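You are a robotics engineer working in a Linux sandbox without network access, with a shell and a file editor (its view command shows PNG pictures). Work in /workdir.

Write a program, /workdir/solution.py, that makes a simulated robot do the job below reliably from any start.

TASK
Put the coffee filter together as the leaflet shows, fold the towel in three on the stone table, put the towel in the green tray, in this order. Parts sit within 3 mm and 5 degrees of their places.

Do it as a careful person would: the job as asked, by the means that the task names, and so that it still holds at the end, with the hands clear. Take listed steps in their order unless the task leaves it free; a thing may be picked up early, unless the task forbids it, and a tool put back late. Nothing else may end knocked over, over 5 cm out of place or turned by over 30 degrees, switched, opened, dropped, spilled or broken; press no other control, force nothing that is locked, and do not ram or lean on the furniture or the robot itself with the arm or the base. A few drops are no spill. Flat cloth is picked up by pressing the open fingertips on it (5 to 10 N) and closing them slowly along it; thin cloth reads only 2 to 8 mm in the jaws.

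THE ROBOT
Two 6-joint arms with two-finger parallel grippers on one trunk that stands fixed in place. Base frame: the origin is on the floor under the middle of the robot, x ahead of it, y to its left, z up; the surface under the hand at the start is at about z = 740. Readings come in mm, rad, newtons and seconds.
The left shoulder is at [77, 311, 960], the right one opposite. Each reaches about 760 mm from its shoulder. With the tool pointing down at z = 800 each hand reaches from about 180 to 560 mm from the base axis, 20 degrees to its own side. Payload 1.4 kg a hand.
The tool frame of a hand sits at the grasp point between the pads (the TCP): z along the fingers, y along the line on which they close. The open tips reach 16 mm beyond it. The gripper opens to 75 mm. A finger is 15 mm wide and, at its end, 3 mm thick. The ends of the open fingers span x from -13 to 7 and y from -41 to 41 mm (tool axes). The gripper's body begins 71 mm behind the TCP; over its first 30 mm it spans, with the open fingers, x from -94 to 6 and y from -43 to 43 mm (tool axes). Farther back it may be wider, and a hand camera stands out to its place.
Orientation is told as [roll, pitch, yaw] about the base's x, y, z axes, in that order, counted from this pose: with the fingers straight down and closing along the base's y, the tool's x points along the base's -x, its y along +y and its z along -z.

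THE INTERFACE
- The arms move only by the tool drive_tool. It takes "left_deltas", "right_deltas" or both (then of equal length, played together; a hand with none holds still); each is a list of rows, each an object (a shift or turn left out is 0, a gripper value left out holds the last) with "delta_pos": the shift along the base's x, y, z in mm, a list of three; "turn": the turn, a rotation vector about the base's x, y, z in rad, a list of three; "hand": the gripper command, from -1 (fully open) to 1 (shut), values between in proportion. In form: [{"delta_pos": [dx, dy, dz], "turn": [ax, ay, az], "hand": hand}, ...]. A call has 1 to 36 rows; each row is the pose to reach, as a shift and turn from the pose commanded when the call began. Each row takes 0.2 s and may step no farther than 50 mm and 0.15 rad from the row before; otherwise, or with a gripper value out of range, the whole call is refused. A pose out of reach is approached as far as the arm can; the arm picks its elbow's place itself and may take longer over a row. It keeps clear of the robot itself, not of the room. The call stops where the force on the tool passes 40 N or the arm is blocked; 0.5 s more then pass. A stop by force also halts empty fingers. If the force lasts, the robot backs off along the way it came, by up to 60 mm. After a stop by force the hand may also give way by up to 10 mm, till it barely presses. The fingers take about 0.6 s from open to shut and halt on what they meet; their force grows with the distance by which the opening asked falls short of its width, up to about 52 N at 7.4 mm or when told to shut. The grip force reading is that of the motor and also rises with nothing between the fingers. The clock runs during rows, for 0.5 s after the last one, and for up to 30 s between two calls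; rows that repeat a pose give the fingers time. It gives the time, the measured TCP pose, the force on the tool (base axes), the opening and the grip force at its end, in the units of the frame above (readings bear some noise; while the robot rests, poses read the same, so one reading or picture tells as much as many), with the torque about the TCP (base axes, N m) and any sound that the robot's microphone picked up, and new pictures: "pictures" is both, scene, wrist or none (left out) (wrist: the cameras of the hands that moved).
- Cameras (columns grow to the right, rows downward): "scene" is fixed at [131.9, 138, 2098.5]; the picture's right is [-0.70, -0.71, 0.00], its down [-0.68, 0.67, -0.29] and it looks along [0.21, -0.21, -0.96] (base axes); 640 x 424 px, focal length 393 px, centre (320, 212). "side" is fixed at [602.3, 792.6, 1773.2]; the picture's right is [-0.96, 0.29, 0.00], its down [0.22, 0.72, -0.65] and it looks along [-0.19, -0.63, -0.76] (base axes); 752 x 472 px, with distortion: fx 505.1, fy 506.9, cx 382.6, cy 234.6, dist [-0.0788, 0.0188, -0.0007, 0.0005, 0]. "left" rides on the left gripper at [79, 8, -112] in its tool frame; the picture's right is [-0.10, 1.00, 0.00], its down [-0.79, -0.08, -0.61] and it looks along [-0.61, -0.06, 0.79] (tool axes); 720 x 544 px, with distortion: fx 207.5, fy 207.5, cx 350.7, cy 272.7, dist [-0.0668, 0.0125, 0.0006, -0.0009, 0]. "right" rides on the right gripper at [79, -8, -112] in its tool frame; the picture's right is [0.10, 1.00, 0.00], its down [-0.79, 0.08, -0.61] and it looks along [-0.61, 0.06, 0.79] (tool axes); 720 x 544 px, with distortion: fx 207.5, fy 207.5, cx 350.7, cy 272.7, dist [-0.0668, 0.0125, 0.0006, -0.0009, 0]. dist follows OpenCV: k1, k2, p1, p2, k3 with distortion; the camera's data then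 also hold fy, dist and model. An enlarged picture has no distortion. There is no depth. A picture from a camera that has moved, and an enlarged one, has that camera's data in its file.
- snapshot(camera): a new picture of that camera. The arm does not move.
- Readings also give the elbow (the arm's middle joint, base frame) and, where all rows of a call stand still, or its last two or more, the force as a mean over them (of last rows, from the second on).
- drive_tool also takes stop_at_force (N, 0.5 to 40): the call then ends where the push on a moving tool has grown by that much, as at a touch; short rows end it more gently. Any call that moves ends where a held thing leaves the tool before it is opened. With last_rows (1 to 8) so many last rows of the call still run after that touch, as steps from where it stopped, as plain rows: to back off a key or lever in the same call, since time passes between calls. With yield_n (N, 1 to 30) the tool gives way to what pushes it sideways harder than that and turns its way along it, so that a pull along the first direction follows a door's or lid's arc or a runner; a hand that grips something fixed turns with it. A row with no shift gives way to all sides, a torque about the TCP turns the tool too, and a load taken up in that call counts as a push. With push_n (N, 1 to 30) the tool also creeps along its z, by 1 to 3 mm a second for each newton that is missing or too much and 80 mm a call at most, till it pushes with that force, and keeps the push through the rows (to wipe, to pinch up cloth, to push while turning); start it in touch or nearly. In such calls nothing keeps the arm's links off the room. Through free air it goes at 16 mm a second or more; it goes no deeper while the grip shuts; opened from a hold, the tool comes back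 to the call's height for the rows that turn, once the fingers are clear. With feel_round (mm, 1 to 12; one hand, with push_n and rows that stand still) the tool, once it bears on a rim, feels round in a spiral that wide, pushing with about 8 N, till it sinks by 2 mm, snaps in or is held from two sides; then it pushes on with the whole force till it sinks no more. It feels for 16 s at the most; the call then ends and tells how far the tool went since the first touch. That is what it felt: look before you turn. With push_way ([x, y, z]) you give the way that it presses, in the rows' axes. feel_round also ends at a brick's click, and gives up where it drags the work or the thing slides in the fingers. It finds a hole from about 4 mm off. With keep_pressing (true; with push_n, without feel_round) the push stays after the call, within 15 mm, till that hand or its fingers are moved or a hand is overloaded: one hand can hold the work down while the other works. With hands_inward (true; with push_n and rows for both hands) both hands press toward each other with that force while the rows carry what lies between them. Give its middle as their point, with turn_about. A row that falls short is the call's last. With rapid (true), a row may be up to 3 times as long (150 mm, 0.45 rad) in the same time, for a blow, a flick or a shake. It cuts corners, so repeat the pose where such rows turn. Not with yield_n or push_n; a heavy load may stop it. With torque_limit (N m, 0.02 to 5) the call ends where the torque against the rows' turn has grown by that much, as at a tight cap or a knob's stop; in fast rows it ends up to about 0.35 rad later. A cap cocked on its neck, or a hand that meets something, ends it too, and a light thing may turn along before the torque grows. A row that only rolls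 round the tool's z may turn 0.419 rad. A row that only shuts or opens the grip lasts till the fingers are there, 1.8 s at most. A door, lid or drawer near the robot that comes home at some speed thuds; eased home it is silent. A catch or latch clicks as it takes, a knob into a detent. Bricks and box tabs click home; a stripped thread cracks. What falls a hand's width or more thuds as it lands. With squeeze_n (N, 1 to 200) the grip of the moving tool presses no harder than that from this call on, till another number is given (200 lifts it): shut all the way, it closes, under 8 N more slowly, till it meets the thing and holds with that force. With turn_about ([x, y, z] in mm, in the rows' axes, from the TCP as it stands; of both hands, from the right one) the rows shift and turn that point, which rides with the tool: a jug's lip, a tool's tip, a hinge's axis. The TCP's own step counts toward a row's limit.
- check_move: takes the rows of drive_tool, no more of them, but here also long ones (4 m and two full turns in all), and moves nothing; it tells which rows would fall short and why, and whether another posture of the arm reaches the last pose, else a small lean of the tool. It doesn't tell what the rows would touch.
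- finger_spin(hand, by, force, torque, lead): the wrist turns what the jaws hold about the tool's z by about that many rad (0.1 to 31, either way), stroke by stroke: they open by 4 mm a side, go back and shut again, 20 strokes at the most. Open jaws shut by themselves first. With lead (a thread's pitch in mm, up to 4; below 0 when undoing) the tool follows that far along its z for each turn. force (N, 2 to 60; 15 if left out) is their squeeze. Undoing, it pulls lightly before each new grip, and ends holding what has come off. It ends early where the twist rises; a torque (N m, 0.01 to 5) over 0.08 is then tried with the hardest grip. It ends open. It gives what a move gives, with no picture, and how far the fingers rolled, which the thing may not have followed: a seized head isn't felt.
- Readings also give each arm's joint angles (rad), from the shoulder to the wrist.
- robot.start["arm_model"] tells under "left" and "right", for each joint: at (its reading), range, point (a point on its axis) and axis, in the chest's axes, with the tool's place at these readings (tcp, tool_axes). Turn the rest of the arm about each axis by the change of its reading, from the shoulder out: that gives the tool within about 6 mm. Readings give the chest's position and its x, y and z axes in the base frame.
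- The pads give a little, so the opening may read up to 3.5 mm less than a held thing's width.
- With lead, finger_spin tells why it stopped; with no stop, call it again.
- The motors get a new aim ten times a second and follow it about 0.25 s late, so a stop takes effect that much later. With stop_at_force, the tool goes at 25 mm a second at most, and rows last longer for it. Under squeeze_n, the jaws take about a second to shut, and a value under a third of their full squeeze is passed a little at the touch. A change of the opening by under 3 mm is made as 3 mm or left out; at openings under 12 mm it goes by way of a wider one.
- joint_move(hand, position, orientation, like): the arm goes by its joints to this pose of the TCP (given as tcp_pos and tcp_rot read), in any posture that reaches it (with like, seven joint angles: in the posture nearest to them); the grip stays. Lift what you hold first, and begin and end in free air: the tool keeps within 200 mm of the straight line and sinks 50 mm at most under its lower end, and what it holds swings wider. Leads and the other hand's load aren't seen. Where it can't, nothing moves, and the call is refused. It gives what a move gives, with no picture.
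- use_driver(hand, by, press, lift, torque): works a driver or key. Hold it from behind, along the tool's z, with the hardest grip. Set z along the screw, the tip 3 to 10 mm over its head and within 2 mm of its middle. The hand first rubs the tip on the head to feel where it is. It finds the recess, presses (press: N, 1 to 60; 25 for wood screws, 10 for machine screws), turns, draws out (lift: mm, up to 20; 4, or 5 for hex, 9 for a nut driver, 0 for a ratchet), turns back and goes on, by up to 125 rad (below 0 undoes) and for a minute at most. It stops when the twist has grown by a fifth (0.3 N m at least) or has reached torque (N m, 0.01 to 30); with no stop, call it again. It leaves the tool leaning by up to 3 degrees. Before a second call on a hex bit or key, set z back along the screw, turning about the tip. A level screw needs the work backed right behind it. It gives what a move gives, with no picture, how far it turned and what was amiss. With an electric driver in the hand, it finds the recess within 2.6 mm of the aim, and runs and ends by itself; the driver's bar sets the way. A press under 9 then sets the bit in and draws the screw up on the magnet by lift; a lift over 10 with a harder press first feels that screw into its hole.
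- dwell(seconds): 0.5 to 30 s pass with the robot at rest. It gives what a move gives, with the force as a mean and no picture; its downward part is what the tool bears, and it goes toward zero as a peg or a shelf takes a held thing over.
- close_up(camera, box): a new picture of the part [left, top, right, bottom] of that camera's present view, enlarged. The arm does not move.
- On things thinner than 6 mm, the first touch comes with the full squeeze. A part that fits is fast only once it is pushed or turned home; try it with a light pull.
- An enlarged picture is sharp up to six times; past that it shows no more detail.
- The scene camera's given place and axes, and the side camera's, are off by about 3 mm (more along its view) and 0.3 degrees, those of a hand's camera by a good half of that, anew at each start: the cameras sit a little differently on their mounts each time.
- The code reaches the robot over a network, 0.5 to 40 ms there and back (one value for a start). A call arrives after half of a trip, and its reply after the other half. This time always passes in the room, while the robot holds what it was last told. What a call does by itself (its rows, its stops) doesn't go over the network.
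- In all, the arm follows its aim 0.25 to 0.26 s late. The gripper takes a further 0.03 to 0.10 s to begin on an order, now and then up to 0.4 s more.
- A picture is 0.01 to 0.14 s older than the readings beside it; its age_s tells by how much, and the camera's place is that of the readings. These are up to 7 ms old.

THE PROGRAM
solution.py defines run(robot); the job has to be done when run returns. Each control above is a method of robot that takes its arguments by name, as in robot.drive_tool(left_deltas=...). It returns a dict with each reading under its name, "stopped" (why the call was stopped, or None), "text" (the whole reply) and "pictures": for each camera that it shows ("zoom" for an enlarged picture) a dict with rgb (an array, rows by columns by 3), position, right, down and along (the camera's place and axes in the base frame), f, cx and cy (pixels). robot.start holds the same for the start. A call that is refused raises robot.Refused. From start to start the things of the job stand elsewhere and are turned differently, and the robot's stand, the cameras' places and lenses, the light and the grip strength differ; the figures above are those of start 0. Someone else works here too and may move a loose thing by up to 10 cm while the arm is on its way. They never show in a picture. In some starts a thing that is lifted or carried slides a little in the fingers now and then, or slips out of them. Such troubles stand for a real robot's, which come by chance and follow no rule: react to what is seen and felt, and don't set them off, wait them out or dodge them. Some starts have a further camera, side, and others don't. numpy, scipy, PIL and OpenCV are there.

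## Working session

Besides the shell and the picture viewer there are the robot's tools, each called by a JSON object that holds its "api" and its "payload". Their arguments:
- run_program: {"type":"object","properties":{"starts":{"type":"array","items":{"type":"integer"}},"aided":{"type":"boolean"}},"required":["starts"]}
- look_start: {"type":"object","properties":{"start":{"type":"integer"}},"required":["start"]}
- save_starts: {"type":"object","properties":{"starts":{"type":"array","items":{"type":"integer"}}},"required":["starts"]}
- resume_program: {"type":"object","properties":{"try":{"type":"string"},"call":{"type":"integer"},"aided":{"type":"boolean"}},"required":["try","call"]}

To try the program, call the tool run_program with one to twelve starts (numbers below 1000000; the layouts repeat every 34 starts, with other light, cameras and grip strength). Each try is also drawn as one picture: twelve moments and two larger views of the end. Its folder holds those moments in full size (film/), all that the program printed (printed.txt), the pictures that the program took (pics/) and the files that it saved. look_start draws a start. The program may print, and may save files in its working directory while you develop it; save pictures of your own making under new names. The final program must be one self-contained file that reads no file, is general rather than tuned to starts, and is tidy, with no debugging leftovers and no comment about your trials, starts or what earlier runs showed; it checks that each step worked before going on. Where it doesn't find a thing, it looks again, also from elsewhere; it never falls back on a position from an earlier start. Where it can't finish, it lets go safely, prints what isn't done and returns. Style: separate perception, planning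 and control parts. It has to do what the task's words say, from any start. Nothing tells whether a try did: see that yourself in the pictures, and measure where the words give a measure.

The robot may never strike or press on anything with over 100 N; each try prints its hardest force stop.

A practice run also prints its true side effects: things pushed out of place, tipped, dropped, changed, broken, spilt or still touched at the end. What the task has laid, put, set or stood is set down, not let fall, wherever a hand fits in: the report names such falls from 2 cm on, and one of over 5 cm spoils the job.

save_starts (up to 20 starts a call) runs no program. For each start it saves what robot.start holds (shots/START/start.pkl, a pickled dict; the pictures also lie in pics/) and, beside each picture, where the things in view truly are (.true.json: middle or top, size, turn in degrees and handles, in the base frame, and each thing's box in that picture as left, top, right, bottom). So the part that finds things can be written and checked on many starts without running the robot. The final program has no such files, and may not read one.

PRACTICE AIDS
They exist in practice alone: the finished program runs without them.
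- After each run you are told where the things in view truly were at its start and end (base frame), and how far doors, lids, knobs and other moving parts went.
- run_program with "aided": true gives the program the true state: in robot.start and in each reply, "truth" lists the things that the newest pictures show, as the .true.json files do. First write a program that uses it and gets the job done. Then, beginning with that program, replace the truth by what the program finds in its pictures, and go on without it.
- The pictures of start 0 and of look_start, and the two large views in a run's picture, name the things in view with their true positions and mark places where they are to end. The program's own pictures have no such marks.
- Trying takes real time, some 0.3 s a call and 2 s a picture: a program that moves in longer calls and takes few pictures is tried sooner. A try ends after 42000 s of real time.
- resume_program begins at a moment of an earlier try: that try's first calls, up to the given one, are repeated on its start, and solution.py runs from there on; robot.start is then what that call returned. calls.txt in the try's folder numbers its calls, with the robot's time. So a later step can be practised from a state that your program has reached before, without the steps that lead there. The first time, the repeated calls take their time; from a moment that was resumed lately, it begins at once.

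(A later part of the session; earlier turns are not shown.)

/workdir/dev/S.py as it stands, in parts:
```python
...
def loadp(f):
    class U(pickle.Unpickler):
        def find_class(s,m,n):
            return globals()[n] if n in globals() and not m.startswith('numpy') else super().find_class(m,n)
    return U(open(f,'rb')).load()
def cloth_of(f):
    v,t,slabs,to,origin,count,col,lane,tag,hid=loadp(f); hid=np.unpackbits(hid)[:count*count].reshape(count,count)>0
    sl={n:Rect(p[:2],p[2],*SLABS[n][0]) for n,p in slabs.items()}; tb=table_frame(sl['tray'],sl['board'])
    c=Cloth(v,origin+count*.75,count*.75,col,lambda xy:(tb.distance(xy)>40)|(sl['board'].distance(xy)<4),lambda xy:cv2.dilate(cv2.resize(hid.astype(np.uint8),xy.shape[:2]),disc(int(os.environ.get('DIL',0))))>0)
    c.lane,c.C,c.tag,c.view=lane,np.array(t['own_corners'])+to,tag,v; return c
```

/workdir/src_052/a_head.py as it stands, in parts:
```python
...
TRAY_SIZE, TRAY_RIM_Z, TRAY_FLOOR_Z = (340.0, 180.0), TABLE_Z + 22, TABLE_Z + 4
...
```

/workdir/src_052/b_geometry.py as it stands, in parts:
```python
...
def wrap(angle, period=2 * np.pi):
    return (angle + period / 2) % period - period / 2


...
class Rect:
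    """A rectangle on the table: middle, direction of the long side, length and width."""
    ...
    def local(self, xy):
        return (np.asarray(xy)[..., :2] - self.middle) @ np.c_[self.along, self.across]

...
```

```bash
cd /workdir; cat src/f_plan.py; W=170 dev/lg.sh 052 '^(PACKET|TRAY|DRAWN|LIFTED|DONE|TROUBLE|EXC)' 160 162 164 165 167 170 | head -150
```

```text
# ======================================================================== planning: ways for the hands

CAMERA = np.array([79.0, 0.0, -112.0])
HAND_BALLS = np.array([(-3, 0, 5), (-25, 0, -30), (-42, 0, -114), CAMERA, (-44, 0, -150), (-44, 0, -200),
                       (-44, 0, -240)], float)
BALL_RADII = np.array([30, 35, 65, 28, 42, 45, 45, 40, 40, 40, 40, 42], float)
SHADE_RADII = np.r_[BALL_RADII[:len(HAND_BALLS)], 60, 58, 55, 48, 42, 45, 45, 55, 70, 82]
TRAVEL_Z = 935.0


def arm_balls(arm, position, axes):
    """The middles of the balls that cover the hand, its camera and the forearm."""
    hand = position[..., None, :] + np.swapaxes(axes @ HAND_BALLS.T, -1, -2)
    return np.concatenate([hand, arm.kinematics.forearm(position, axes)], axis=-2)


def arm_gap(arms, poses):
    """The least gap between the arms in these poses; an arm without poses stays where it is."""
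    left, right = (arm_balls(arms[side], *poses.get(side, arms[side].aim)) for side in SIDES)
    gaps = np.linalg.norm(left[..., None, :] - right[..., None, :, :], axis=-1) - BALL_RADII - BALL_RADII[:, None]
    return np.nanmin(gaps)


def behind_arms(arms, eye, xy):
    """Which points on the table the arms hide from an eye."""
    rays = at(xy, TABLE_Z) - eye
    rays /= np.linalg.norm(rays, axis=-1, keepdims=True)
    hidden = np.zeros(rays.shape[:-1], bool)
    for arm in arms:
        upper_arm = np.linspace(*arm.kinematics.chain(arm.angles)[2][1:3], 5)
        for ball, radius in zip(np.r_[arm_balls(arm, *arm.pose), upper_arm] - eye, SHADE_RADII):
            hidden |= rays @ ball > np.sqrt(ball @ ball - radius ** 2)
    return hidden


def outside(*excesses):
    """The distance from a box, given by how far a point lies beyond each of its faces."""
    excess = np.array(np.broadcast_arrays(*excesses))
    return np.linalg.norm(np.maximum(excess, 0), axis=0) + np.minimum(excess.max(axis=0), 0)


def table_frame(tray, board):
    """The part of the table that may be used. The tray and the board stand side by side along its front edge."""
    frame = Rect((tray.middle + board.middle) / 2, angle_of(board.middle - tray.middle) - np.pi / 2, 0, 0)
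    return Rect(frame.point(65, 0), frame.angle, 500, norm(board.middle - tray.middle) + 500)


class Room:
    """The space on and over the table. Posts are what stands up from it: x, y, radius and top."""

    def __init__(self, table, tray, board, posts):
        self.table, self.tray, self.board, self.posts = table, tray, board, list(posts)

    def floor_space(self, xy):
        """How far points on the table are from its bounds and from all that stands on it."""
        return np.min([-self.table.distance(xy), self.tray.distance(xy), self.board.distance(xy),
                       self.post_space(xy)], axis=0)

    def finger_space(self, xy):
        """The same for a fingertip, which may also go into the tray but keeps wider of its rim."""
        return np.min([-self.table.distance(xy), abs(self.tray.distance(xy) + 2) - 12, self.board.distance(xy),
                       self.post_space(xy)], axis=0)

    def tray_space(self, xy):
        """The same for the rim of the tray, which may go farther back beside the leaflet."""
        along, across = np.moveaxis(self.table.local(xy), -1, 0)
        return np.min([along + 275, 400 - along, self.table.width / 2 + 25 - abs(across),
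                       outside(280 - along, -60 - across), self.board.distance(xy), self.post_space(xy) - 10], axis=0)

    def post_space(self, xy):
        return np.min([np.linalg.norm(xy[..., :2] - post[:2], axis=-1) - post[2] for post in self.posts], axis=0)

    def ball_space(self, arm, balls):
        """The least gap between an arm's balls and the table, leaflet, walls, own stand and posts."""
        x, y, z = np.moveaxis(balls, -1, 0)
        along, across = np.moveaxis(self.table.local(balls), -1, 0)
        gaps = [z - TABLE_Z + 1000 * (np.arange(len(BALL_RADII)) < 2), 470 - along, outside(265 - along, z - 1020),
                across + self.table.width / 2 + 15, outside(x - 150, abs(y) - 420, z - 850)]
        for px, py, radius, top in self.posts + [(*arm.kinematics.base, 62.0, 1000.0)]:
            gaps.append(outside(np.hypot(x - px, y - py) - radius, z - top))
        return np.min(np.min(gaps, axis=0) - BALL_RADII, axis=-1)


def stance(xy, z, yaw, roll=0.0):
    """Where the fingertips are, and how the hand is turned and rolled; its tilt is left to the planner."""
    return np.array([xy[0], xy[1], z, yaw, roll], float)


def at_height(place, z):
    """A stance over or under another."""
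    return np.r_[place[:2], z, place[3:]]


class Route:
    """Tool poses that take the fingertips of one or both hands, in step, through their stances.

    lack is the most by which a pose falls short of room or reach. With an endless step only the
    stances themselves are judged.
    """

    TILTS = np.arange(-0.5, 1.31, 0.05)
    MARGIN = 14.0

    def __init__(self, room, arms, ways, step=45.0, best_tilt=0.1):
        self.room, self.arms, self.best_tilt = room, arms, best_tilt
        rows, first_tilts = {}, {}
        for side in ways:
            position, axes = arms[side].aim
            roll, pitch, yaw = angles_of(axes)
            rows[side], first_tilts[side] = [np.r_[position + axes @ FINGERTIP, yaw, roll]], -pitch
        for goals, size in zip(zip(*ways.values()), np.broadcast_to(step, len(next(iter(ways.values()))))):
            moves = [goal - rows[side][-1] for side, goal in zip(ways, goals)]
            count = int(np.ceil(max(max(norm(move[:3]) / size, 375 * norm(move[3:]) / size, 0.5) for move in moves)))
            for side, move in zip(ways, moves):
                rows[side] += [rows[side][-1] + move * (i + 1) / count for i in range(count)]
        self.poses, self.tilts, self.lack = {}, {}, 0.0
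        for side in ways:
            self.choose_tilts(side, np.array(rows[side][1:]), first_tilts[side], 1000 / np.max(step))
        self.arm_gap = arm_gap(arms, self.poses)
        self.lack = max(self.lack, min(self.MARGIN + 3, arm_gap(arms, {}) - 3) - self.arm_gap)

    def choose_tilts(self, side, stances, first, stiffness):
        """The smoothest outward tilts near the best one with which the arm reaches the stances and keeps clear."""
        arm = self.arms[side]
        axes = attitude(stances[:, 4:], -self.TILTS, stances[:, 3:4])
        positions = stances[:, None, :3] - axes @ FINGERTIP
        lack = np.nan_to_num(np.maximum(self.MARGIN - self.room.ball_space(arm, arm_balls(arm, positions, axes)), 0))
        lack += 3.0 * ~arm.reaches(positions, axes) + 100.0 * ~arm.reaches(positions, axes, 0.0)
        change = stiffness * (self.TILTS[:, None] - self.TILTS) ** 2
        total, links = stiffness * (self.TILTS - first) ** 2, []
        for cost in 10 * lack + abs(self.TILTS - self.best_tilt):
            links.append(np.argmin(total + change, axis=1))
            total = np.min(total + change, axis=1) + cost
        chosen = [int(total.argmin())]
        for link in links[:0:-1]:
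            chosen.insert(0, link[chosen[0]])
        index = np.arange(len(stances)), np.array(chosen)
        self.poses[side], self.tilts[side] = (positions[index], axes[index]), self.TILTS[chosen]
        self.lack = max(self.lack, float(lack[index].max()))

    def paths(self, openings=None):
        return {side: [(p, r, openings and openings[side]) for p, r in zip(*poses)]
                for side, poses in self.poses.items()}
== 160
PACKET #399 t491 flaw 13 true [11 10 10 10] hems 271 284 286 x 141 out 370 at [ 32 318] z 17
TRAY #399-412 off [0 0] turn 1 z 751.0 True
PACKET #416 t520 flaw 13 true [11 10 10 10] hems 271 284 286 x 141 out 169 at [  0 188] z 17
LIFTED [1.5, 2.2]
LIFTED [1.5, 2.2]
PACKET #434 t552 flaw 14 true [12 13 10  9] hems 265 286 283 x 142 out 166 at [  5 188] z 21
LIFTED [2.6, 3.3]
DRAWN inset 43 [2.6, 3.3] True
PACKET #454 t583 flaw 76 true [ 7 35 35  4] hems 264 278 283 x 204 out 33 at [-3  4] z 20
TRAY #454-467 off [ 2 -1] turn 2 z 751.0 True
TROUBLE #621 there is no clear way for the hands run>from_both_hands>fold>carry
PACKET #685 t925 flaw 21 true [1 8 9 3] hems 275 281 294 x 149 out 425 at [ 58 363] z 15
TRAY #685-698 off [-2  1] turn 1 z 751.0 True
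PACKET #702 t954 flaw 19 true [1 8 9 3] hems 275 281 294 x 147 out 177 at [  0 193] z 15
LIFTED [3.1, 3.7]
DRAWN inset 38 [3.1, 3.7] True
TRAY #722-735 off [0 1] turn -0 z 751.0 True
PACKET #739 t1014 flaw 24 true [7 7 9 4] hems 275 283 286 x 152 out -8 at [-17  -4] z 9
DONE t1021 towel 788
== 162
PACKET #355 t426 flaw 16 true [ 3 11  8  6] hems 274 285 302 x 141 out 422 at [  9 355] z 16
TRAY #355-367 off [0 0] turn -0 z 751.0 True
PACKET #371 t452 flaw 17 true [ 3 11  8  6] hems 274 285 302 x 141 out 170 at [  0 189] z 16
LIFTED [2.7, 2.9]
DRAWN inset 30 [2.7, 2.9] True
TRAY #391-403 off [1 1] turn 2 z 751.0 True
PACKET #411 t518 flaw 23 true [ 8 13  7  5] hems 267 282 293 x 151 out 4 at [25 -5] z 21
PACKET #643 t889 flaw 29 true [28 14  6 20] hems 243 277 303 x 157 out 436 at [ 18 376] z 3
TRAY #643-656 off [0 0] turn 1 z 751.0 True
PACKET #660 t918 flaw 28 true [28 14  6 20] hems 243 277 302 x 157 out 186 at [ 19 197] z 3
TRAY #662-675 off [1 1] turn 1 z 751.0 True
PACKET #716 t1003 flaw 18 true [20 10  7  9] hems 249 280 304 x 144 out 425 at [  3 363] z 6
TRAY #716-729 off [0 1] turn -0 z 751.0 True
PACKET #733 t1032 flaw 20 true [20 10  7  9] hems 249 280 304 x 144 out 172 at [ 10 189] z 6
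LIFTED [2.5, 2.0]
LIFTED [2.5, 2.0]
PACKET #751 t1061 flaw 24 true [27 12  7 17] hems 242 282 306 x 149 out 163 at [ 24 174] z 1
TRAY #751-763 off [0 1] turn -0 z 751.0 True
PACKET #767 t1084 flaw 25 true [27 12  7 17] hems 242 282 306 x 149 out 177 at [ 18 193] z 1
TRAY #769-782 off [-1  1] turn -0 z 751.0 True
PACKET #942 t1403 flaw 9 true [15 16  7  5] hems 251 282 291 x 130 out 392 at [  1 336] z 21
TRAY #942-954 off [0 0] turn 0 z 751.0 True
PACKET #958 t1430 flaw 9 true [15 16  7  5] hems 251 282 291 x 132 out 159 at [  0 183] z 21
LIFTED [3.2, 3.6]
DRAWN inset 18 [3.2, 3.5] True
TRAY #978-990 off [1 0] turn 1 z 751.0 True
PACKET #998 t1502 flaw 21 true [20 18  6  9] hems 244 281 289 x 150 out -7 at [19  0] z 13
DONE t1507 towel 1277
== 164
PACKET #410 t486 flaw 5 true [6 2 3 8] hems 277 270 289 x 133 out 387 at [-25 334] z 11
TRAY #410-422 off [-6  1] turn -2 z 751.0 True
PACKET #426 t511 flaw 5 true [6 2 3 8] hems 277 270 289 x 133 out 159 at [  -9 -181] z 11
LIFTED [5.9, 2.7]
DRAWN inset 20 [5.9, 2.7] True
PACKET #446 t541 flaw 54 true [39 38 27 17] hems 227 281 297 x 183 out 13 at [20 17] z 23
TRAY #446-458 off [0 0] turn 0 z 751.0 True
PACKET #548 t707 flaw 16 true [16  7  8 28] hems 279 257 286 x 144 out 369 at [-17 308] z 10
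TRAY #548-560 off [-1  4] turn 0 z 751.0 True
PACKET #564 t732 flaw 16 true [16  7  8 28] hems 279 257 286 x 145 out 165 at [  4 182] z 10
LIFTED [2.9, 2.9]
DRAWN inset 34 [2.9, 2.9] True
TRAY #584-596 off [0 0] turn 0 z 751.0 True
PACKET #600 t789 flaw 26 true [ 9 10  8 21] hems 279 261 291 x 154 out -4 at [21 -4] z 9
DONE t795 towel 535
== 165
PACKET #399 t484 flaw 8 true [10  8  5 18] hems 281 264 288 x 136 out 408 at [-78 353] z 24
TRAY #399-412 off [ 3 -2] turn 2 z 751.0 True
PACKET #416 t513 flaw 7 true [10  8  5 18] hems 281 264 288 x 136 out 169 at [  0 189] z 24
LIFTED [3.1, 2.5]
DRAWN inset 23 [3.1, 2.2] True
TRAY #436-449 off [7 2] turn 2 z 751.0 True
PACKET #457 t581 flaw 25 true [12 14 14 12] hems 275 281 288 x 153 out 4 at [26  4] z 30
TROUBLE #679 the hands have no room to lay the towel run>from_both_hands>change_hold>go>first_fit
PACKET #891 t1382 flaw 4 true [ 4 14  9  9] hems 273 278 286 x 129 out 383 at [-65 330] z 12
TRAY #891-904 off [2 1] turn 1 z 751.0 True
PACKET #908 t1412 flaw 4 true [ 4 14  9  9] hems 273 278 286 x 129 out 152 at [   1 -177] z 12
LIFTED [2.8, 7.0]
DRAWN inset 16 [2.8, 6.7] True
TRAY #928-941 off [5 1] turn 1 z 751.0 True
PACKET #949 t1481 flaw 22 true [15 29  8 18] hems 245 260 280 x 151 out -7 at [-19   2] z 28
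DONE t1485 towel 1233
== 167
PACKET #482 t560 flaw 49 true [35 18  6 30] hems 241 282 290 x 178 out 342 at [-26 285] z 12
PACKET #631 t817 flaw 9 true [6 3 5 5] hems 278 285 294 x 137 out 361 at [-46 304] z 23
TRAY #631-643 off [4 0] turn 2 z 751.0 True
PACKET #647 t842 flaw 10 true [6 3 5 5] hems 278 285 294 x 138 out 162 at [  0 184] z 23
LIFTED [3.2, 3.2]
DRAWN inset 26 [3.2, 3.2] True
TRAY #667-679 off [6 1] turn 2 z 751.0 True
PACKET #687 t907 flaw 6 true [9 7 2 3] hems 266 283 290 x 132 out 8 at [ 33 -12] z 45
PACKET #821 t1126 flaw 6 true [6 2 6 6] hems 273 280 291 x 131 out 348 at [-58 292] z 14
TRAY #821-833 off [ 0 -1] turn 1 z 751.0 True
PACKET #837 t1152 flaw 7 true [6 2 6 6] hems 273 280 290 x 130 out 159 at [  5 184] z 14
LIFTED [2.9, 3.4]
DRAWN inset 15 [2.7, 3.4] True
TRAY #857-869 off [8 1] turn 2 z 751.0 True
PACKET #877 t1221 flaw 9 true [9 2 6 5] hems 269 281 286 x 134 out -7 at [-15  -6] z 22
DONE t1226 towel 906
== 170
PACKET #357 t412 flaw 11 true [25 17  8 43] hems 272 247 294 x 128 out 503 at [ 90 441] z 21
TRAY #357-370 off [2 0] turn 1 z 751.0 True
PACKET #374 t440 flaw 12 true [25 17  8 43] hems 272 247 296 x 126 out 155 at [ 40 182] z 21
TRAY #376-389 off [5 1] turn 1 z 751.0 True
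PACKET #538 t712 flaw 5 true [21 17  5 38] hems 274 252 283 x 133 out 503 at [ 95 447] z 19
TRAY #538-551 off [1 0] turn 1 z 751.0 True
PACKET #555 t739 flaw 5 true [21 17  5 38] hems 274 252 285 x 133 out 162 at [ 39 185] z 19
TRAY #557-570 off [2 1] turn 1 z 751.0 True
PACKET #626 t844 flaw 4 true [2 3 2 3] hems 279 278 289 x 132 out 448 at [ 74 390] z 20
TRAY #626-639 off [0 0] turn 0 z 751.0 True
PACKET #643 t872 flaw 4 true [2 3 2 3] hems 279 278 289 x 132 out 160 at [  0 184] z 20
LIFTED [2.9, 3.2]
DRAWN inset 15 [2.9, 2.9] True
TRAY #663-676 off [5 0] turn 1 z 751.0 True
PACKET #680 t930 flaw 8 true [2 5 5 2] hems 281 276 289 x 137 out -12 at [-13  -4] z 29
DONE t937 towel 704
```

```bash
cd /workdir/dev; cat S.py; cat > t67.py <<'E'
from S import *
import glob,re
for d in sorted(glob.glob('../runs/052_*'),key=lambda s:int(s.split('start')[1])):
    print(d)
    for f in sorted(glob.glob(d+'/look_*.pkl')):
        L=loadp(f)
        if 'F' not in L[8]: continue
        v,t,slabs,toff=L[:4]; lane=L[7]
        c=cloth_of(L) if False else None
        p=slabs['tray']; mean=lane.angle+np.pi/4
        tray=Rect(p[:2],mean+wrap(p[2]-mean,np.pi),*TRAY_SIZE)
        C=np.array(t['own_corners'])+toff
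        loc=tray.local(C)
        if abs(loc.mean(0)[1])<230:
            print('  ',f.split('/')[-1],'ang %.0f'%np.degrees(tray.angle-lane.angle),'mean',loc.mean(0).astype(int),'ends',int(loc[:,0].min()),int(loc[:,0].max()),'sides',int(loc[:,1].min()),int(loc[:,1].max()),'z',(C[:,2]-740).astype(int))
E
python3 t67.py
```

```text
# loads the current src modules into one namespace:  from S import *
import glob as _g, json, os, pickle, sys, time, glob
for _f in sorted(_g.glob('/workdir/src/*.py')): exec(compile(open(_f).read(),_f,'exec'),globals())
np.set_printoptions(precision=2,suppress=True,linewidth=170)
def truth(s):
    th={}
    for f in glob.glob(f'/workdir/shots/{s%34}/pics/*.true.json'):
        for t in json.load(open(f))['things']: th[t['name']]=t
    return th
def start(s): return pickle.load(open(f'/workdir/shots/{s}/start.pkl','rb'))
def loadv(f):
    f=f[:-4] if f.endswith('.png') else f
    j=f+'.json' if os.path.exists(f+'.json') else os.path.join(os.path.dirname(f),'000_'+f.split('_')[-1]+'.json')
    c=json.load(open(j)); c['rgb']=cv2.imread(f+'.png')[:,:,::-1].copy(); return View(c)
def save_montage(ims,cols,W=None,f='/workdir/dev/m.png'):
    if W: ims=[cv2.resize(i,(W,int(i.shape[0]*W/i.shape[1])),interpolation=cv2.INTER_AREA) for i in ims]
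    ims=[np.dstack([i]*3) if i.ndim==2 else i for i in ims]
    H=max(i.shape[0] for i in ims); W=max(i.shape[1] for i in ims)
    ims=[np.pad(i,((0,H-i.shape[0]),(0,W-i.shape[1]),(0,0))) for i in ims]; ims+=[ims[0]*0]*(-len(ims)%cols)
    cv2.imwrite(f,np.vstack([np.hstack(ims[i:i+cols]) for i in range(0,len(ims),cols)])[:,:,::-1])
sys.modules['<run_path>']=sys.modules[__name__]
def scatter(x,y,c,title='',W=480):
    im=np.full((W,W,3),255,np.uint8); x,y=np.asarray(x,float),np.asarray(y,float)
    if not len(x): return im
    lo=np.array([x.min(),y.min()]); hi=np.array([x.max(),y.max()])+1e-6; P=lambda a,b:(int(35+(a-lo[0])/(hi[0]-lo[0])*(W-45)),int(W-25-(b-lo[1])/(hi[1]-lo[1])*(W-50)))
    for k in (0,1):
        st=10**np.floor(np.log10(hi[k]-lo[k])); st=st/5 if (hi[k]-lo[k])/st<2 else st/2 if (hi[k]-lo[k])/st<5 else st
        for t in np.arange(np.ceil(lo[k]/st)*st,hi[k],st):
            a,b=(P(t,lo[1]),P(t,hi[1])) if k==0 else (P(lo[0],t),P(hi[0],t)); cv2.line(im,a,b,(220,220,220)); cv2.putText(im,'%g'%round(t,4),(a[0]-12,W-8) if k==0 else (0,a[1]+4),0,.4,(0,0,0))
    for a,b,k in zip(x,y,np.broadcast_to(c,x.shape)): cv2.circle(im,P(a,b),2,[(0,0,255),(255,0,0),(0,160,0),(0,0,0)][int(k)],-1)
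    cv2.putText(im,title,(40,15),0,.5,(0,0,0)); return im
def loadp(f):
    class U(pickle.Unpickler):
        def find_class(s,m,n):
            return globals()[n] if n in globals() and not m.startswith('numpy') else super().find_class(m,n)
    return U(open(f,'rb')).load()
def cloth_of(f):
    v,t,slabs,to,origin,count,col,lane,tag,hid=loadp(f); hid=np.unpackbits(hid)[:count*count].reshape(count,count)>0
    sl={n:Rect(p[:2],p[2],*SLABS[n][0]) for n,p in slabs.items()}; tb=table_frame(sl['tray'],sl['board'])
    c=Cloth(v,origin+count*.75,count*.75,col,lambda xy:(tb.distance(xy)>40)|(sl['board'].distance(xy)<4),lambda xy:cv2.dilate(cv2.resize(hid.astype(np.uint8),xy.shape[:2]),disc(int(os.environ.get('DIL',0))))>0)
    c.lane,c.C,c.tag,c.view=lane,np.array(t['own_corners'])+to,tag,v; return c
../runs/052_start40
   look_1006.pkl ang 96 mean [ 31 188] ends -106 180 sides 113 239 z [26  3  4  1]
   look_1022.pkl ang 89 mean [ -9 201] ends -144 133 sides 139 269 z [26  3  4  1]
   look_1042.pkl ang 89 mean [-25  -1] ends -160 124 sides -73 55 z [36  7  9  5]
   look_1045.pkl ang 89 mean [-25  -1] ends -160 124 sides -73 55 z [36  7  9  5]
   look_1048.pkl ang 89 mean [-25  -1] ends -160 124 sides -73 55 z [36  7  9  5]
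   look_1204.pkl ang 106 mean [ 74 157] ends -43 202 sides 43 267 z [ 1 22  1  6]
   look_1218.pkl ang 105 mean [ 70 159] ends -47 198 sides 47 267 z [ 1 22  1  6]
   look_1232.pkl ang 105 mean [ 69 159] ends -48 198 sides 48 267 z [ 1 22  1  6]
   look_1246.pkl ang 106 mean [ 71 158] ends -46 199 sides 45 267 z [ 1 22  1  6]
   look_1260.pkl ang 105 mean [ 70 159] ends -47 198 sides 47 266 z [ 1 22  1  6]
   look_1274.pkl ang 105 mean [ 70 158] ends -47 199 sides 46 267 z [ 1 22  1  6]
   look_1288.pkl ang 106 mean [ 71 158] ends -46 200 sides 45 267 z [ 1 22  1  6]
   look_1636.pkl ang 81 mean [  1 181] ends -141 146 sides 119 243 z [11 23  1  9]
   look_1656.pkl ang 81 mean [-11 -11] ends -149 130 sides -85 56 z [ 9 27  5 18]
   look_1659.pkl ang 81 mean [-11 -11] ends -149 130 sides -85 56 z [ 9 27  5 18]
   look_1662.pkl ang 81 mean [-11 -11] ends -149 130 sides -85 56 z [ 9 27  5 18]
   look_1679.pkl ang -3 mean [ -6 -11] ends -144 133 sides -86 54 z [ 7 28  5 18]
   look_560.pkl ang 83 mean [  4 203] ends -133 149 sides 111 270 z [ 1  5  4 15]
   look_578.pkl ang 83 mean [  3 196] ends -133 150 sides 97 268 z [ 1  4  3 14]
   look_594.pkl ang 76 mean [  6 196] ends -138 144 sides 113 280 z [ 1  4  3 14]
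   look_614.pkl ang 76 mean [41  4] ends -94 164 sides -83 134 z [ 1  5 17 19]
   look_617.pkl ang 76 mean [41  4] ends -94 164 sides -83 134 z [ 1  5 17 19]
   look_620.pkl ang 76 mean [41  4] ends -94 164 sides -83 134 z [ 1  5 17 19]
../runs/052_start143
   look_755.pkl ang 84 mean [ 21 193] ends -127 168 sides 107 271 z [ 1  1 10  1]
   look_771.pkl ang 89 mean [ 28 200] ends -115 170 sides 126 267 z [ 1  1 10  1]
   look_791.pkl ang 89 mean [-12   0] ends -152 130 sides -68 74 z [5 5 7 5]
   look_795.pkl ang 89 mean [-12   0] ends -152 130 sides -68 74 z [5 5 7 5]
   look_812.pkl ang 3 mean [-18   1] ends -158 123 sides -68 77 z [5 5 5 5]
   look_815.pkl ang 3 mean [-18   1] ends -158 123 sides -68 77 z [5 5 5 5]
   look_818.pkl ang 3 mean [-18   1] ends -158 123 sides -68 77 z [5 5 5 5]
../runs/052_start160
   look_416.pkl ang 98 mean [  3 196] ends -141 142 sides 116 264 z [ 6 17  1  2]
   look_434.pkl ang 98 mean [  4 189] ends -137 148 sides 114 261 z [11 21  1  1]
   look_454.pkl ang 98 mean [-17   9] ends -161 125 sides -74 129 z [ 9 20  1  5]
   look_702.pkl ang 93 mean [  0 192] ends -144 142 sides 121 263 z [15  1  5  1]
   look_722.pkl ang 93 mean [-20  -8] ends -166 120 sides -80 63 z [7 5 8 5]
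   look_739.pkl ang 8 mean [-21  -9] ends -166 120 sides -81 62 z [7 5 9 5]
../runs/052_start161
   look_379.pkl ang 90 mean [ -2 189] ends -140 143 sides 123 253 z [ 1  4 20  5]
   look_399.pkl ang 90 mean [-29  -7] ends -165 117 sides -64 56 z [ 5  7 29  9]
   look_415.pkl ang 12 mean [-30  -5] ends -168 116 sides -62 57 z [ 5  6 29  8]
../runs/052_start162
   look_371.pkl ang 83 mean [ -1 184] ends -150 143 sides 123 244 z [16  1  1  1]
   look_391.pkl ang 83 mean [ 21 -14] ends -127 164 sides -80 55 z [21  5  5  7]
   look_407.pkl ang 3 mean [ 24 -11] ends -126 167 sides -76 63 z [21  5  5  6]
   look_410.pkl ang 3 mean [ 24 -11] ends -126 167 sides -76 63 z [21  5  5  6]
   look_660.pkl ang 98 mean [ 21 200] ends -129 153 sides 110 274 z [1 3 1 1]
   look_733.pkl ang 96 mean [  9 188] ends -140 143 sides 112 256 z [2 6 2 1]
   look_751.pkl ang 96 mean [ 23 174] ends -127 154 sides 93 245 z [1 1 1 1]
   look_767.pkl ang 94 mean [ 20 193] ends -132 153 sides 107 263 z [1 1 1 1]
   look_958.pkl ang 93 mean [ -2 186] ends -145 136 sides 124 247 z [21 11  1  1]
   look_978.pkl ang 93 mean [18 -6] ends -126 154 sides -83 57 z [ 5 14  5  5]
   look_994.pkl ang 3 mean [20 -6] ends -125 155 sides -86 60 z [ 5 13  5  5]
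   look_997.pkl ang 3 mean [20 -6] ends -125 155 sides -86 60 z [ 5 13  5  5]
../runs/052_start163
   look_374.pkl ang 83 mean [-17 184] ends -157 122 sides 113 261 z [ 1  1 20  1]
   look_394.pkl ang 83 mean [-23  -1] ends -167 125 sides -79 69 z [ 5  5 33  5]
   look_410.pkl ang -0 mean [-28  -1] ends -170 120 sides -82 71 z [ 5  5 32  5]
   look_413.pkl ang -0 mean [-28  -1] ends -170 120 sides -82 71 z [ 5  5 32  5]
../runs/052_start164
   look_426.pkl ang 88 mean [  1 178] ends -136 140 sides 116 244 z [11  3  1  1]
   look_446.pkl ang 88 mean [-27 -14] ends -159 130 sides -102 83 z [ 5 23  5  5]
   look_564.pkl ang 81 mean [  7 186] ends -138 140 sides 113 247 z [ 1  1 10  4]
   look_584.pkl ang 81 mean [25 -3] ends -124 165 sides -70 59 z [ 7  5 20  5]
   look_600.pkl ang 4 mean [24 -2] ends -127 166 sides -70 63 z [7 5 9 5]
../runs/052_start165
   look_416.pkl ang 86 mean [ -8 180] ends -145 134 sides 123 242 z [24  1  1  1]
   look_436.pkl ang 86 mean [27 -6] ends -113 167 sides -85 68 z [33  5  8  5]
   look_453.pkl ang -5 mean [30 -5] ends -111 169 sides -84 70 z [30  5  8  5]
   look_456.pkl ang -5 mean [30 -5] ends -111 169 sides -84 70 z [30  5  8  5]
   look_908.pkl ang 91 mean [ -1 175] ends -141 136 sides 114 241 z [ 2  1 12  8]
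   look_928.pkl ang 91 mean [-28  -5] ends -160 98 sides -72 79 z [10  5 29  7]
   look_945.pkl ang -5 mean [-24  -3] ends -156 103 sides -70 83 z [ 9  5 28  6]
   look_948.pkl ang -5 mean [-24  -3] ends -156 103 sides -70 83 z [ 9  5 28  6]
../runs/052_start166
   look_454.pkl ang 82 mean [  6 176] ends -143 152 sides 117 241 z [14 24  1  1]
   look_474.pkl ang 82 mean [-25 -17] ends -166 114 sides -81 51 z [13 24  5  5]
   look_490.pkl ang 4 mean [-23 -15] ends -163 115 sides -80 51 z [16 24  5  5]
../runs/052_start167
   look_647.pkl ang 88 mean [ -3 182] ends -146 138 sides 111 250 z [23 13  1  6]
   look_667.pkl ang 88 mean [ 22 -15] ends -120 162 sides -88 51 z [47 14  5  8]
   look_683.pkl ang -2 mean [ 27 -11] ends -117 165 sides -87 58 z [45 14  5  9]
   look_686.pkl ang -2 mean [ 27 -11] ends -117 165 sides -87 58 z [45 14  5  9]
   look_837.pkl ang 86 mean [  0 185] ends -140 145 sides 117 250 z [14  8  1  5]
   look_857.pkl ang 86 mean [-17 -12] ends -162 131 sides -86 56 z [22 17  5  8]
   look_873.pkl ang 1 mean [-15  -9] ends -159 134 sides -83 60 z [22 13  5  7]
   look_876.pkl ang 1 mean [-15  -9] ends -159 134 sides -83 60 z [22 13  5  7]
../runs/052_start169
   look_396.pkl ang 92 mean [  4 169] ends -136 146 sides 104 233 z [ 2  1  8 24]
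   look_414.pkl ang 92 mean [ 14 160] ends -122 157 sides 102 232 z [ 3  1 12 31]
   look_430.pkl ang 86 mean [  5 178] ends -139 142 sides 109 237 z [ 3  1 13 25]
   look_450.pkl ang 86 mean [30 -9] ends -107 167 sides -72 55 z [12  5 23 31]
   look_466.pkl ang 1 mean [35 -7] ends -103 172 sides -72 56 z [12  5 22 29]
../runs/052_start170
   look_374.pkl ang 91 mean [ 26 172] ends -107 172 sides 116 230 z [21  7  2  1]
   look_555.pkl ang 91 mean [ 30 173] ends -104 176 sides 123 234 z [19 18  1  1]
   look_643.pkl ang 91 mean [  2 186] ends -137 141 sides 124 248 z [ 1  8 14 20]
   look_663.pkl ang 91 mean [-11  -5] ends -151 128 sides -68 54 z [ 5  8 31 22]
   look_680.pkl ang 10 mean [-9 -2] ends -150 131 sides -64 58 z [ 5  7 29 21]
```

```bash
cd /workdir; W=110 dev/lg.sh 052 '^(WIPE)' | grep -v == | cut -d' ' -f3- | sort | head -120; cat src/g_control.py
```

```text
fold [1.3, 2.5] span 256 hem before 237 after 273 z [14  8]
fold [1.6, 2.0] span 223 hem before 228 after 254 z [26  3]
fold [1.8, 2.0] span 259 hem before 255 after 282 z [ 8 24]
fold [1.9, 2.7] span 243 hem before 240 after 241 z [12  5]
fold [13.7, 2.0] span 230 hem before 232 after 249 z [2 6]
fold [2.0, 2.0] span 249 hem before 244 after 278 z [19  5]
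fold [2.0, 2.3] span 241 hem before 238 after 279 z [14 24]
fold [2.0, 2.7] span 258 hem before 255 after 264 z [ 4 15]
fold [2.1, 2.0] span 260 hem before 263 after 279 z [20  1]
fold [2.1, 2.5] span 231 hem before 227 after 278 z [23 13]
fold [2.2, 2.0] span 251 hem before 260 after 266 z [20  5]
fold [2.2, 2.2] span 242 hem before 238 after 278 z [14 20]
fold [2.2, 2.2] span 246 hem before 243 after 272 z [21  7]
fold [2.3, 2.7] span 225 hem before 221 after 248 z [ 1 22]
fold [2.4, 2.4] span 234 hem before 230 after 271 z [ 6 17]
fold [2.5, 1.9] span 252 hem before 244 after 277 z [ 7 15]
fold [2.5, 2.0] span 210 hem before 208 after 251 z [21 11]
fold [2.5, 2.0] span 244 hem before 240 after 274 z [16  1]
fold [2.5, 2.1] span 250 hem before 243 after 273 z [10  1]
fold [2.5, 2.2] span 236 hem before 232 after 274 z [19 18]
fold [2.5, 2.2] span 257 hem before 255 after 278 z [12  8]
fold [2.5, 2.2] span 258 hem before 256 after 281 z [24  1]
fold [2.5, 2.3] span 232 hem before 234 after 257 z [10  4]
fold [2.5, 2.5] span 237 hem before 234 after 277 z [11  3]
fold [2.6, 2.9] span 236 hem before 236 after 275 z [15  1]
fold [2.7, 2.0] span 231 hem before 230 after 243 z [1 3]
fold [2.7, 2.0] span 236 hem before 233 after 266 z [11 23]
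fold [2.7, 2.3] span 222 hem before 219 after 247 z [27  7]
into_tray [1.5, 2.2] span 220 hem before 239 after 265 z [11 21]
into_tray [2.5, 2.0] span 229 hem before 228 after 242 z [1 1]
into_tray [2.5, 2.7] span 209 hem before 203 after 273 z [7 5]
into_tray [2.6, 1.8] span 219 hem before 225 after 261 z [12 31]
into_tray [2.6, 3.3] span 214 hem before 221 after 264 z [ 9 20]
into_tray [2.7, 2.0] span 232 hem before 248 after 262 z [ 3 14]
into_tray [2.7, 2.7] span 223 hem before 223 after 274 z [33  5]
into_tray [2.7, 2.9] span 229 hem before 219 after 268 z [21  5]
into_tray [2.7, 3.4] span 217 hem before 217 after 271 z [22 17]
into_tray [2.7, 3.5] span 229 hem before 231 after 257 z [36  7]
into_tray [2.8, 6.7] span 218 hem before 224 after 260 z [29  7]
into_tray [2.9, 2.9] span 224 hem before 219 after 274 z [31 22]
into_tray [2.9, 2.9] span 224 hem before 222 after 261 z [20  5]
into_tray [3.1, 2.2] span 217 hem before 220 after 273 z [33  5]
into_tray [3.1, 2.7] span 223 hem before 225 after 268 z [ 9 27]
into_tray [3.1, 3.1] span 225 hem before 225 after 278 z [13 24]
into_tray [3.1, 3.7] span 223 hem before 218 after 275 z [7 5]
into_tray [3.2, 3.2] span 225 hem before 231 after 268 z [47 14]
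into_tray [3.2, 3.5] span 221 hem before 216 after 249 z [ 5 14]
into_tray [3.4, 3.4] span 225 hem before 220 after 257 z [29  9]
into_tray [3.6, 2.8] span 217 hem before 210 after 272 z [23 31]
into_tray [5.5, 2.3] span 219 hem before 218 after 259 z [17 19]
into_tray [5.9, 2.7] span 224 hem before 219 after 227 z [ 5 23]
turn_back [1.7, 2.1] span 266 hem before 259 after 258 z [3 1]
turn_back [1.7, 2.5] span 192 hem before 204 after 212 z [9 2]
turn_back [2.0, 1.6] span 273 hem before 268 after 279 z [3 7]
turn_back [2.0, 2.0] span 260 hem before 254 after 260 z [10 11]
turn_back [2.0, 2.7] span 238 hem before 236 after 264 z [ 3 17]
turn_back [2.1, 2.1] span 243 hem before 241 after 255 z [12  2]
turn_back [2.1, 2.5] span 239 hem before 237 after 272 z [ 5 13]
turn_back [2.2, 2.0] span 267 hem before 261 after 277 z [7 2]
turn_back [2.2, 2.2] span 246 hem before 243 after 275 z [18 17]
turn_back [2.2, 2.7] span 226 hem before 222 after 272 z [7 5]
turn_back [2.3, 2.0] span 245 hem before 252 after 257 z [6 3]
turn_back [2.3, 2.3] span 226 hem before 254 after 268 z [18  3]
turn_back [2.3, 2.7] span 226 hem before 223 after 240 z [10  3]
turn_back [2.3, 3.1] span 270 hem before 263 after 270 z [8 3]
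turn_back [2.4, 1.8] span 255 hem before 248 after 250 z [ 2 17]
turn_back [2.5, 1.9] span 253 hem before 243 after 267 z [5 5]
turn_back [2.5, 2.0] span 264 hem before 266 after 263 z [ 2 10]
turn_back [2.5, 2.2] span 230 hem before 228 after 250 z [ 2 10]
turn_back [2.5, 2.5] span 188 hem before 210 after 232 z [ 2 37]
turn_back [2.5, 2.7] span 220 hem before 225 after 244 z [5 2]
turn_back [2.5, 2.7] span 245 hem before 261 after 276 z [4 1]
turn_back [2.6, 2.0] span 245 hem before 240 after 252 z [10  2]
turn_back [2.6, 3.1] span 231 hem before 223 after 277 z [11  2]
turn_back [2.7, 1.9] span 250 hem before 243 after 275 z [ 8 12]
turn_back [2.7, 2.0] span 216 hem before 218 after 234 z [2 3]
turn_back [2.7, 2.0] span 244 hem before 246 after 259 z [3 3]
turn_back [2.7, 2.5] span 221 hem before 216 after 232 z [2 3]
turn_back [2.7, 3.5] span 204 hem before 214 after 266 z [ 5 12]
turn_back [2.8, 2.2] span 233 hem before 245 after 267 z [3 3]
turn_back [2.8, 2.2] span 262 hem before 257 after 274 z [6 1]
turn_back [2.9, 1.7] span 211 hem before 218 after 220 z [6 2]
turn_back [2.9, 2.1] span 218 hem before 227 after 245 z [3 4]
turn_back [2.9, 2.3] span 212 hem before 206 after 224 z [2 2]
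turn_back [2.9, 2.4] span 262 hem before 258 after 275 z [10  7]
turn_back [3.1, 2.3] span 227 hem before 223 after 262 z [7 3]
turn_back [3.4, 2.0] span 288 hem before 260 after 271 z [1 2]
turn_back [3.4, 3.1] span 212 hem before 210 after 264 z [1 1]
turn_back [3.5, 4.3] span 242 hem before 240 after 247 z [2 1]
turn_back [3.6, 2.4] span 210 hem before 203 after 229 z [10 10]
turn_back [4.2, 2.2] span 221 hem before 215 after 266 z [22  3]


# ======================================================================== control

class Arm:
    """One arm: its readings, its true pose and an estimate of the pose last commanded."""

    FRICTION = np.array([0.0015, 0.005, 0.003, 0.013, 0.011, 0.013])

    def __init__(self, side, start):
        self.side, self.sign = side, 1.0 if side == "left" else -1.0
        self.kinematics = Kinematics(start["arm_model"][side], start["chest position"], start["chest axes"])
        self.errors = ArmErrors(self.kinematics)
        self.lean, self.lead, self.unsure = np.zeros(6), np.zeros(6), True
        self.read(start)
        self.aim = self.pose

    def read(self, reply):
        self.joints = np.array(reply[self.side + "_joint angles"], float)[Kinematics.JOINTS]
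        self.read_pose = (np.array(reply[self.side + "_tcp_pos"], float), attitude(*reply[self.side + "_tcp_rot"]))
        self.opening = float(reply[self.side + "_opening"])
        self.force = np.array(reply[self.side + "_contact_force"], float)

    @property
    def angles(self):
        return self.joints + self.errors.shift(self.joints, self.lean)

    @property
    def pose(self):
        return self.kinematics.forward(self.angles)

    def reaches(self, position, axes, margin=0.08):
        """For each pose, whether all joints keep this margin to the ends of their ranges."""
        q = self.kinematics.inverse(position, axes) - self.errors.values[:6]
        low, high = self.kinematics.limits.T
        bent = q[..., 2] > self.kinematics.straight_elbow + 0.2 + 2.5 * margin
        return bent & np.all((q > low + margin) & (q < high - margin), axis=-1)

    def angles_for(self, position, axes):
        """The true joint angles for a pose, with the fingers leaning outward where only that reaches."""
        hinge = at(-left_of(heading(self.kinematics.bearing(position))), 0)
        choices = Rotation.from_rotvec(np.arange(0.0, 1.0, 0.02)[:, None] * hinge).as_matrix() @ axes
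        good = self.reaches(position, choices, 0.0)
        if not good.any():
            raise Failure(f"the {self.side} hand cannot reach {np.round(position).tolist()}")
        return self.kinematics.inverse(position, choices[good.argmax()])

    def reading_for(self, angles, lean):
        return angles - self.errors.shift(angles - self.errors.values[:6], lean)

    def least_tilt(self, point, yaw, own=np.zeros(3), margin=0.08):
        """The least outward tilt at which the tool's point own reaches each point; inf if none does."""
        tilts = np.arange(0.0, 1.55, 0.05)
        axes = attitude(0.0, -tilts, np.asarray(yaw)[..., None])
        good = self.reaches(np.asarray(point)[..., None, :] - axes @ own, axes, margin)
        return np.where(good.any(-1), tilts[good.argmax(-1)], np.inf)

    def commands(self, path, reversal):
        """Joint commands along a path, each led by the friction that the joint will meet."""
        q, lean, lead, plan = self.angles, self.lean, self.lead, []
        for position, axes, _ in path:
            goal = self.angles_for(position, axes)
            new_lean = np.clip(lean + (goal - q) / (0.001 + 0.15 * self.FRICTION), -1, 1)
            lead = lead + reversal * (new_lean - lean) * self.FRICTION
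            q, lean = goal, new_lean
            plan.append((self.reading_for(goal, lean) + lead, lean))
        return plan

    def arrived(self, command, lean, moved, plain):
        """Update the friction estimate after a call that ended at this command."""
        expected = lean * self.FRICTION
        surprise = command - self.joints - expected
        odd = not plain or np.any(abs(surprise) > 0.02 + self.FRICTION)
        self.lean = lean
        self.lead = expected if odd or self.unsure else expected + np.where(moved, 0.5, 1.0) * surprise
        self.unsure = odd


def line(start, position=None, axes=None, opening=None, step=40.0, count=None):
    """Waypoints (position, axes, opening) on the straight way from start."""
    position = start[0] if position is None else np.asarray(position, float)
    turn = np.zeros(3) if axes is None else rotvec(axes @ start[1].T)
    count = count or int(max(1, np.ceil(norm(position - start[0]) / step), np.ceil(norm(turn) / 0.12)))
    return [(start[0] + (position - start[0]) * i / count, rotation(turn * i / count) @ start[1], opening)
            for i in range(1, count + 1)]


def through(start, poses, step=40.0):
    """Waypoints from start through poses given as (position, axes) or (position, axes, opening)."""
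    path = []
    for pose in poses:
        path += line(path[-1] if path else start, *pose, step=step)
    return path


def grip_command(opening):
    return float(np.clip(1 - 2 * opening / FULL_OPENING, -1, 1))


class Rig:
    """The robot's arms and cameras, in true poses."""

    def __init__(self, robot):
        self.robot = robot
        self.arms = {side: Arm(side, robot.start) for side in SIDES}
        self.scene_error = np.zeros(6)
        self.lenses = {name: View(robot.start["pictures"][name]) for name in SIDES + ("scene",)}
        for side, arm in self.arms.items():
            position, axes = arm.read_pose
            self.lenses[side] = self.lenses[side].moved(axes.T, -axes.T @ position)
        self.stopped, self.cut_short, self.still, self.time = None, False, True, 0.0

    def take(self, reply):
        for arm in self.arms.values():
            arm.read(reply)
        self.cut_short = bool(reply["stopped"]) or "stopped in row" in reply["text"]
        self.stopped, self.still, self.time = reply["stopped"], False, reply["time_s"]

    def rest(self):
        """Let the arms come to rest, so that a picture fits the readings."""
        if not self.still:
            self.take(self.robot.dwell(seconds=0.5))
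            self.still = True

    @staticmethod
    def rows(arm, commands, openings):
        p0, r0 = arm.kinematics.forward(arm.joints + arm.lead)
        rows = []
        for command, opening in zip(commands, openings):
            position, axes = arm.kinematics.forward(command)
            rows.append({"delta_pos": (position - p0).tolist(), "turn": rotvec(axes @ r0.T).tolist()})
            if opening is not None:
                rows[-1]["hand"] = grip_command(opening)
        return rows

    def divided(self, plans):
        """Each arm's rows (command, lean, opening), with the steps that are too long divided."""
        plans = {side: [(self.arms[side].joints + self.arms[side].lead, None, None)] + plan
                 for side, plan in plans.items()}
        sizes = []
        for side, plan in plans.items():
            poses = [self.arms[side].kinematics.forward(entry[0]) for entry in plan]
            sizes.append([max(norm(p1 - p0) / 49, norm(rotvec(r1 @ r0.T)) / 0.147)
                          for (p0, r0), (p1, r1) in zip(poses, poses[1:])])
        parts = [1 if size < 1 else int(np.ceil(1.2 * size)) for size in np.max(sizes, axis=0)]
        return {side: [(a[0] + (b[0] - a[0]) * (k + 1) / n, b[1], b[2])
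                       for a, b, n in zip(plan, plan[1:], parts) for k in range(n)] for side, plan in plans.items()}

    def play(self, paths, reversal=1.0, **options):
        """Move the hands together along paths of equal length; tells whether they got to the ends."""
        plans = {side: [(*entry, point[2]) for entry, point in zip(self.arms[side].commands(path, reversal), path)]
                 for side, path in paths.items()}
        whole = True
        while whole and any(plans.values()):
            plans = self.divided(plans)
            count = max(map(len, plans.values()))
            size = int(np.ceil(count / np.ceil(count / 36)))
            whole = self.play_rows({side: plan[:size] for side, plan in plans.items()}, options)
            plans = {side: plan[size:] for side, plan in plans.items()}
        for side, path in paths.items():
            self.arms[side].aim = path[-1][:2] if whole else self.arms[side].pose
        return whole

    def play_rows(self, plans, options):
        before, whole = {side: self.arms[side].joints for side in plans}, True
        self.drive({side: self.rows(self.arms[side], [row[0] for row in plan], [row[2] for row in plan])
                    for side, plan in plans.items()}, options)
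        for side, plan in plans.items():
            arm = self.arms[side]
            short = self.cut_short or norm(arm.kinematics.forward(plan[-1][0])[0] - arm.read_pose[0]) > 25
            command, lean, _ = min(plan, key=lambda row: norm(row[0] - arm.joints)) if short else plan[-1]
            arm.arrived(command, lean, abs(arm.joints - before[side]) > 0.003, not short)
            whole &= not short
        return whole

    def drive(self, rows, options):
        try:
            self.take(self.robot.drive_tool(**{side + "_deltas": rows[side] for side in rows}, **options))
        except self.robot.Refused as refusal:
            raise Failure(f"a move was refused ({refusal})") from refusal

    def move(self, side, position=None, axes=None, opening=None, step=40.0, **options):
        return self.play({side: line(self.arms[side].aim, position, axes, opening, step)}, **options)

    def move_all(self, poses, step=40.0, **options):
        """Take several hands through their poses, in step with each other from pose to pose."""
        paths = {side: [] for side in poses}
        for goals in zip(*poses.values()):
            starts = {side: paths[side][-1] if paths[side] else self.arms[side].aim for side in poses}
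            count = max(len(line(starts[side], *goal, step=step)) for side, goal in zip(poses, goals))
            for side, goal in zip(poses, goals):
                paths[side] += line(starts[side], *goal, count=count)
        return self.play(paths, **options)

    def settle(self, poses, tolerance=1.5, tries=3):
        """Work off what friction has left between the hands and their poses."""
        for _ in range(tries):
            paths = {}
            for side, (position, axes) in poses.items():
                p, r = self.arms[side].pose
                if norm(p - position) > tolerance or norm(rotvec(r @ axes.T)) > 0.012 * tolerance:
                    self.arms[side].unsure = True
                    self.arms[side].lead = self.arms[side].lean * Arm.FRICTION
                    paths[side] = line((p, r), position, axes, step=15.0)
            if not paths:
                break
            self.play(paths, reversal=0.75)

    def shift(self, side, way, **options):
        """Move a hand by this much from where it truly is, without turning it."""
        start = self.arms[side].pose
        return self.play({side: line(start, start[0] + way, step=10.0)}, **options)

    def nudge(self, side, own, goal, tolerance, tries=4):
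        """Bring the tool's point own to the goal with the three stiff joints alone."""
        arm = self.arms[side]
        for attempt in range(tries):
            self.rest()
            position, axes, points, hinges = arm.kinematics.chain(arm.angles)
            point = position + axes @ own
            if norm((goal - point) * [1, 1, 0.6]) < tolerance:
                break
            step = np.linalg.solve(np.cross(hinges[:3], point - points[:3]).T, goal - point)
            self.play({side: [(*arm.kinematics.forward(arm.angles + np.r_[step, 0, 0, 0]), None)]},
                      reversal=0.7 if attempt == 0 else 0.35)

    def stand(self, openings, shifts=None, **options):
        """Work the fingers through these openings (None holds), with no step of the arms but these small shifts."""
        rows = {side: [{} if w is None else {"hand": grip_command(w)} for w in widths]
                for side, widths in openings.items()}
        for side in shifts or ():
            for row, shift in zip(rows[side], shifts[side]):
                row["delta_pos"] = shift.tolist()
        self.drive(rows, options)
        if "push_n" in options:
            for side in openings:
                arm = self.arms[side]
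                arm.aim, arm.unsure = arm.pose, True

    def is_clear(self, paths):
        """Whether the robot itself finds these paths free and in reach."""
        rows = {}
        for side, path in paths.items():
            arm = self.arms[side]
            commands = [command for command, _ in arm.commands(path[::-1][::1 + len(path) // 36][::-1], 0.0)]
            rows[side + "_deltas"] = self.rows(arm, commands, [None] * len(commands))
        try:
            return "short" not in self.robot.check_move(**rows)["text"]
        except self.robot.Refused:
            return False

    def true_view(self, camera, view):
        if camera == "scene":
            return correct_scene(view, self.scene_error)
        arm = self.arms[camera]
        return arm.errors.correct(view, arm.joints, arm.lean)

    def lens(self, camera):
        """A camera as it now truly stands, without a new picture."""
        if camera == "scene":
            return self.true_view(camera, self.lenses[camera])
        position, axes = self.arms[camera].read_pose
        return self.true_view(camera, self.lenses[camera].moved(axes, position))

    def raw_picture(self, camera):
        self.rest()
        return View(self.robot.snapshot(camera=camera)["pictures"][camera])

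    def picture(self, camera):
        return self.true_view(camera, self.raw_picture(camera))

    def close_up(self, camera, points):
        """An enlarged picture that holds these points, as far as the camera sees them."""
        self.rest()
        lens = self.lens(camera)
        pixels = np.clip(lens.project(points), 0, lens.size)
        low, high = pixels.min(0), pixels.max(0)
        half = lens.size * np.clip(np.max((high - low) / lens.size), 1 / 6, 0.95) / 2
        middle = np.clip((low + high) / 2, half, lens.size - half)
        box = [int(round(v)) for v in np.r_[middle - half, middle + half]]
        return self.true_view(camera, View(self.robot.close_up(camera=camera, box=box)["pictures"]["zoom"]))


def around(point, radius):
    """Points that bound a ball."""
    return np.asarray(point, float) + radius * np.r_[np.eye(3), -np.eye(3)]
```

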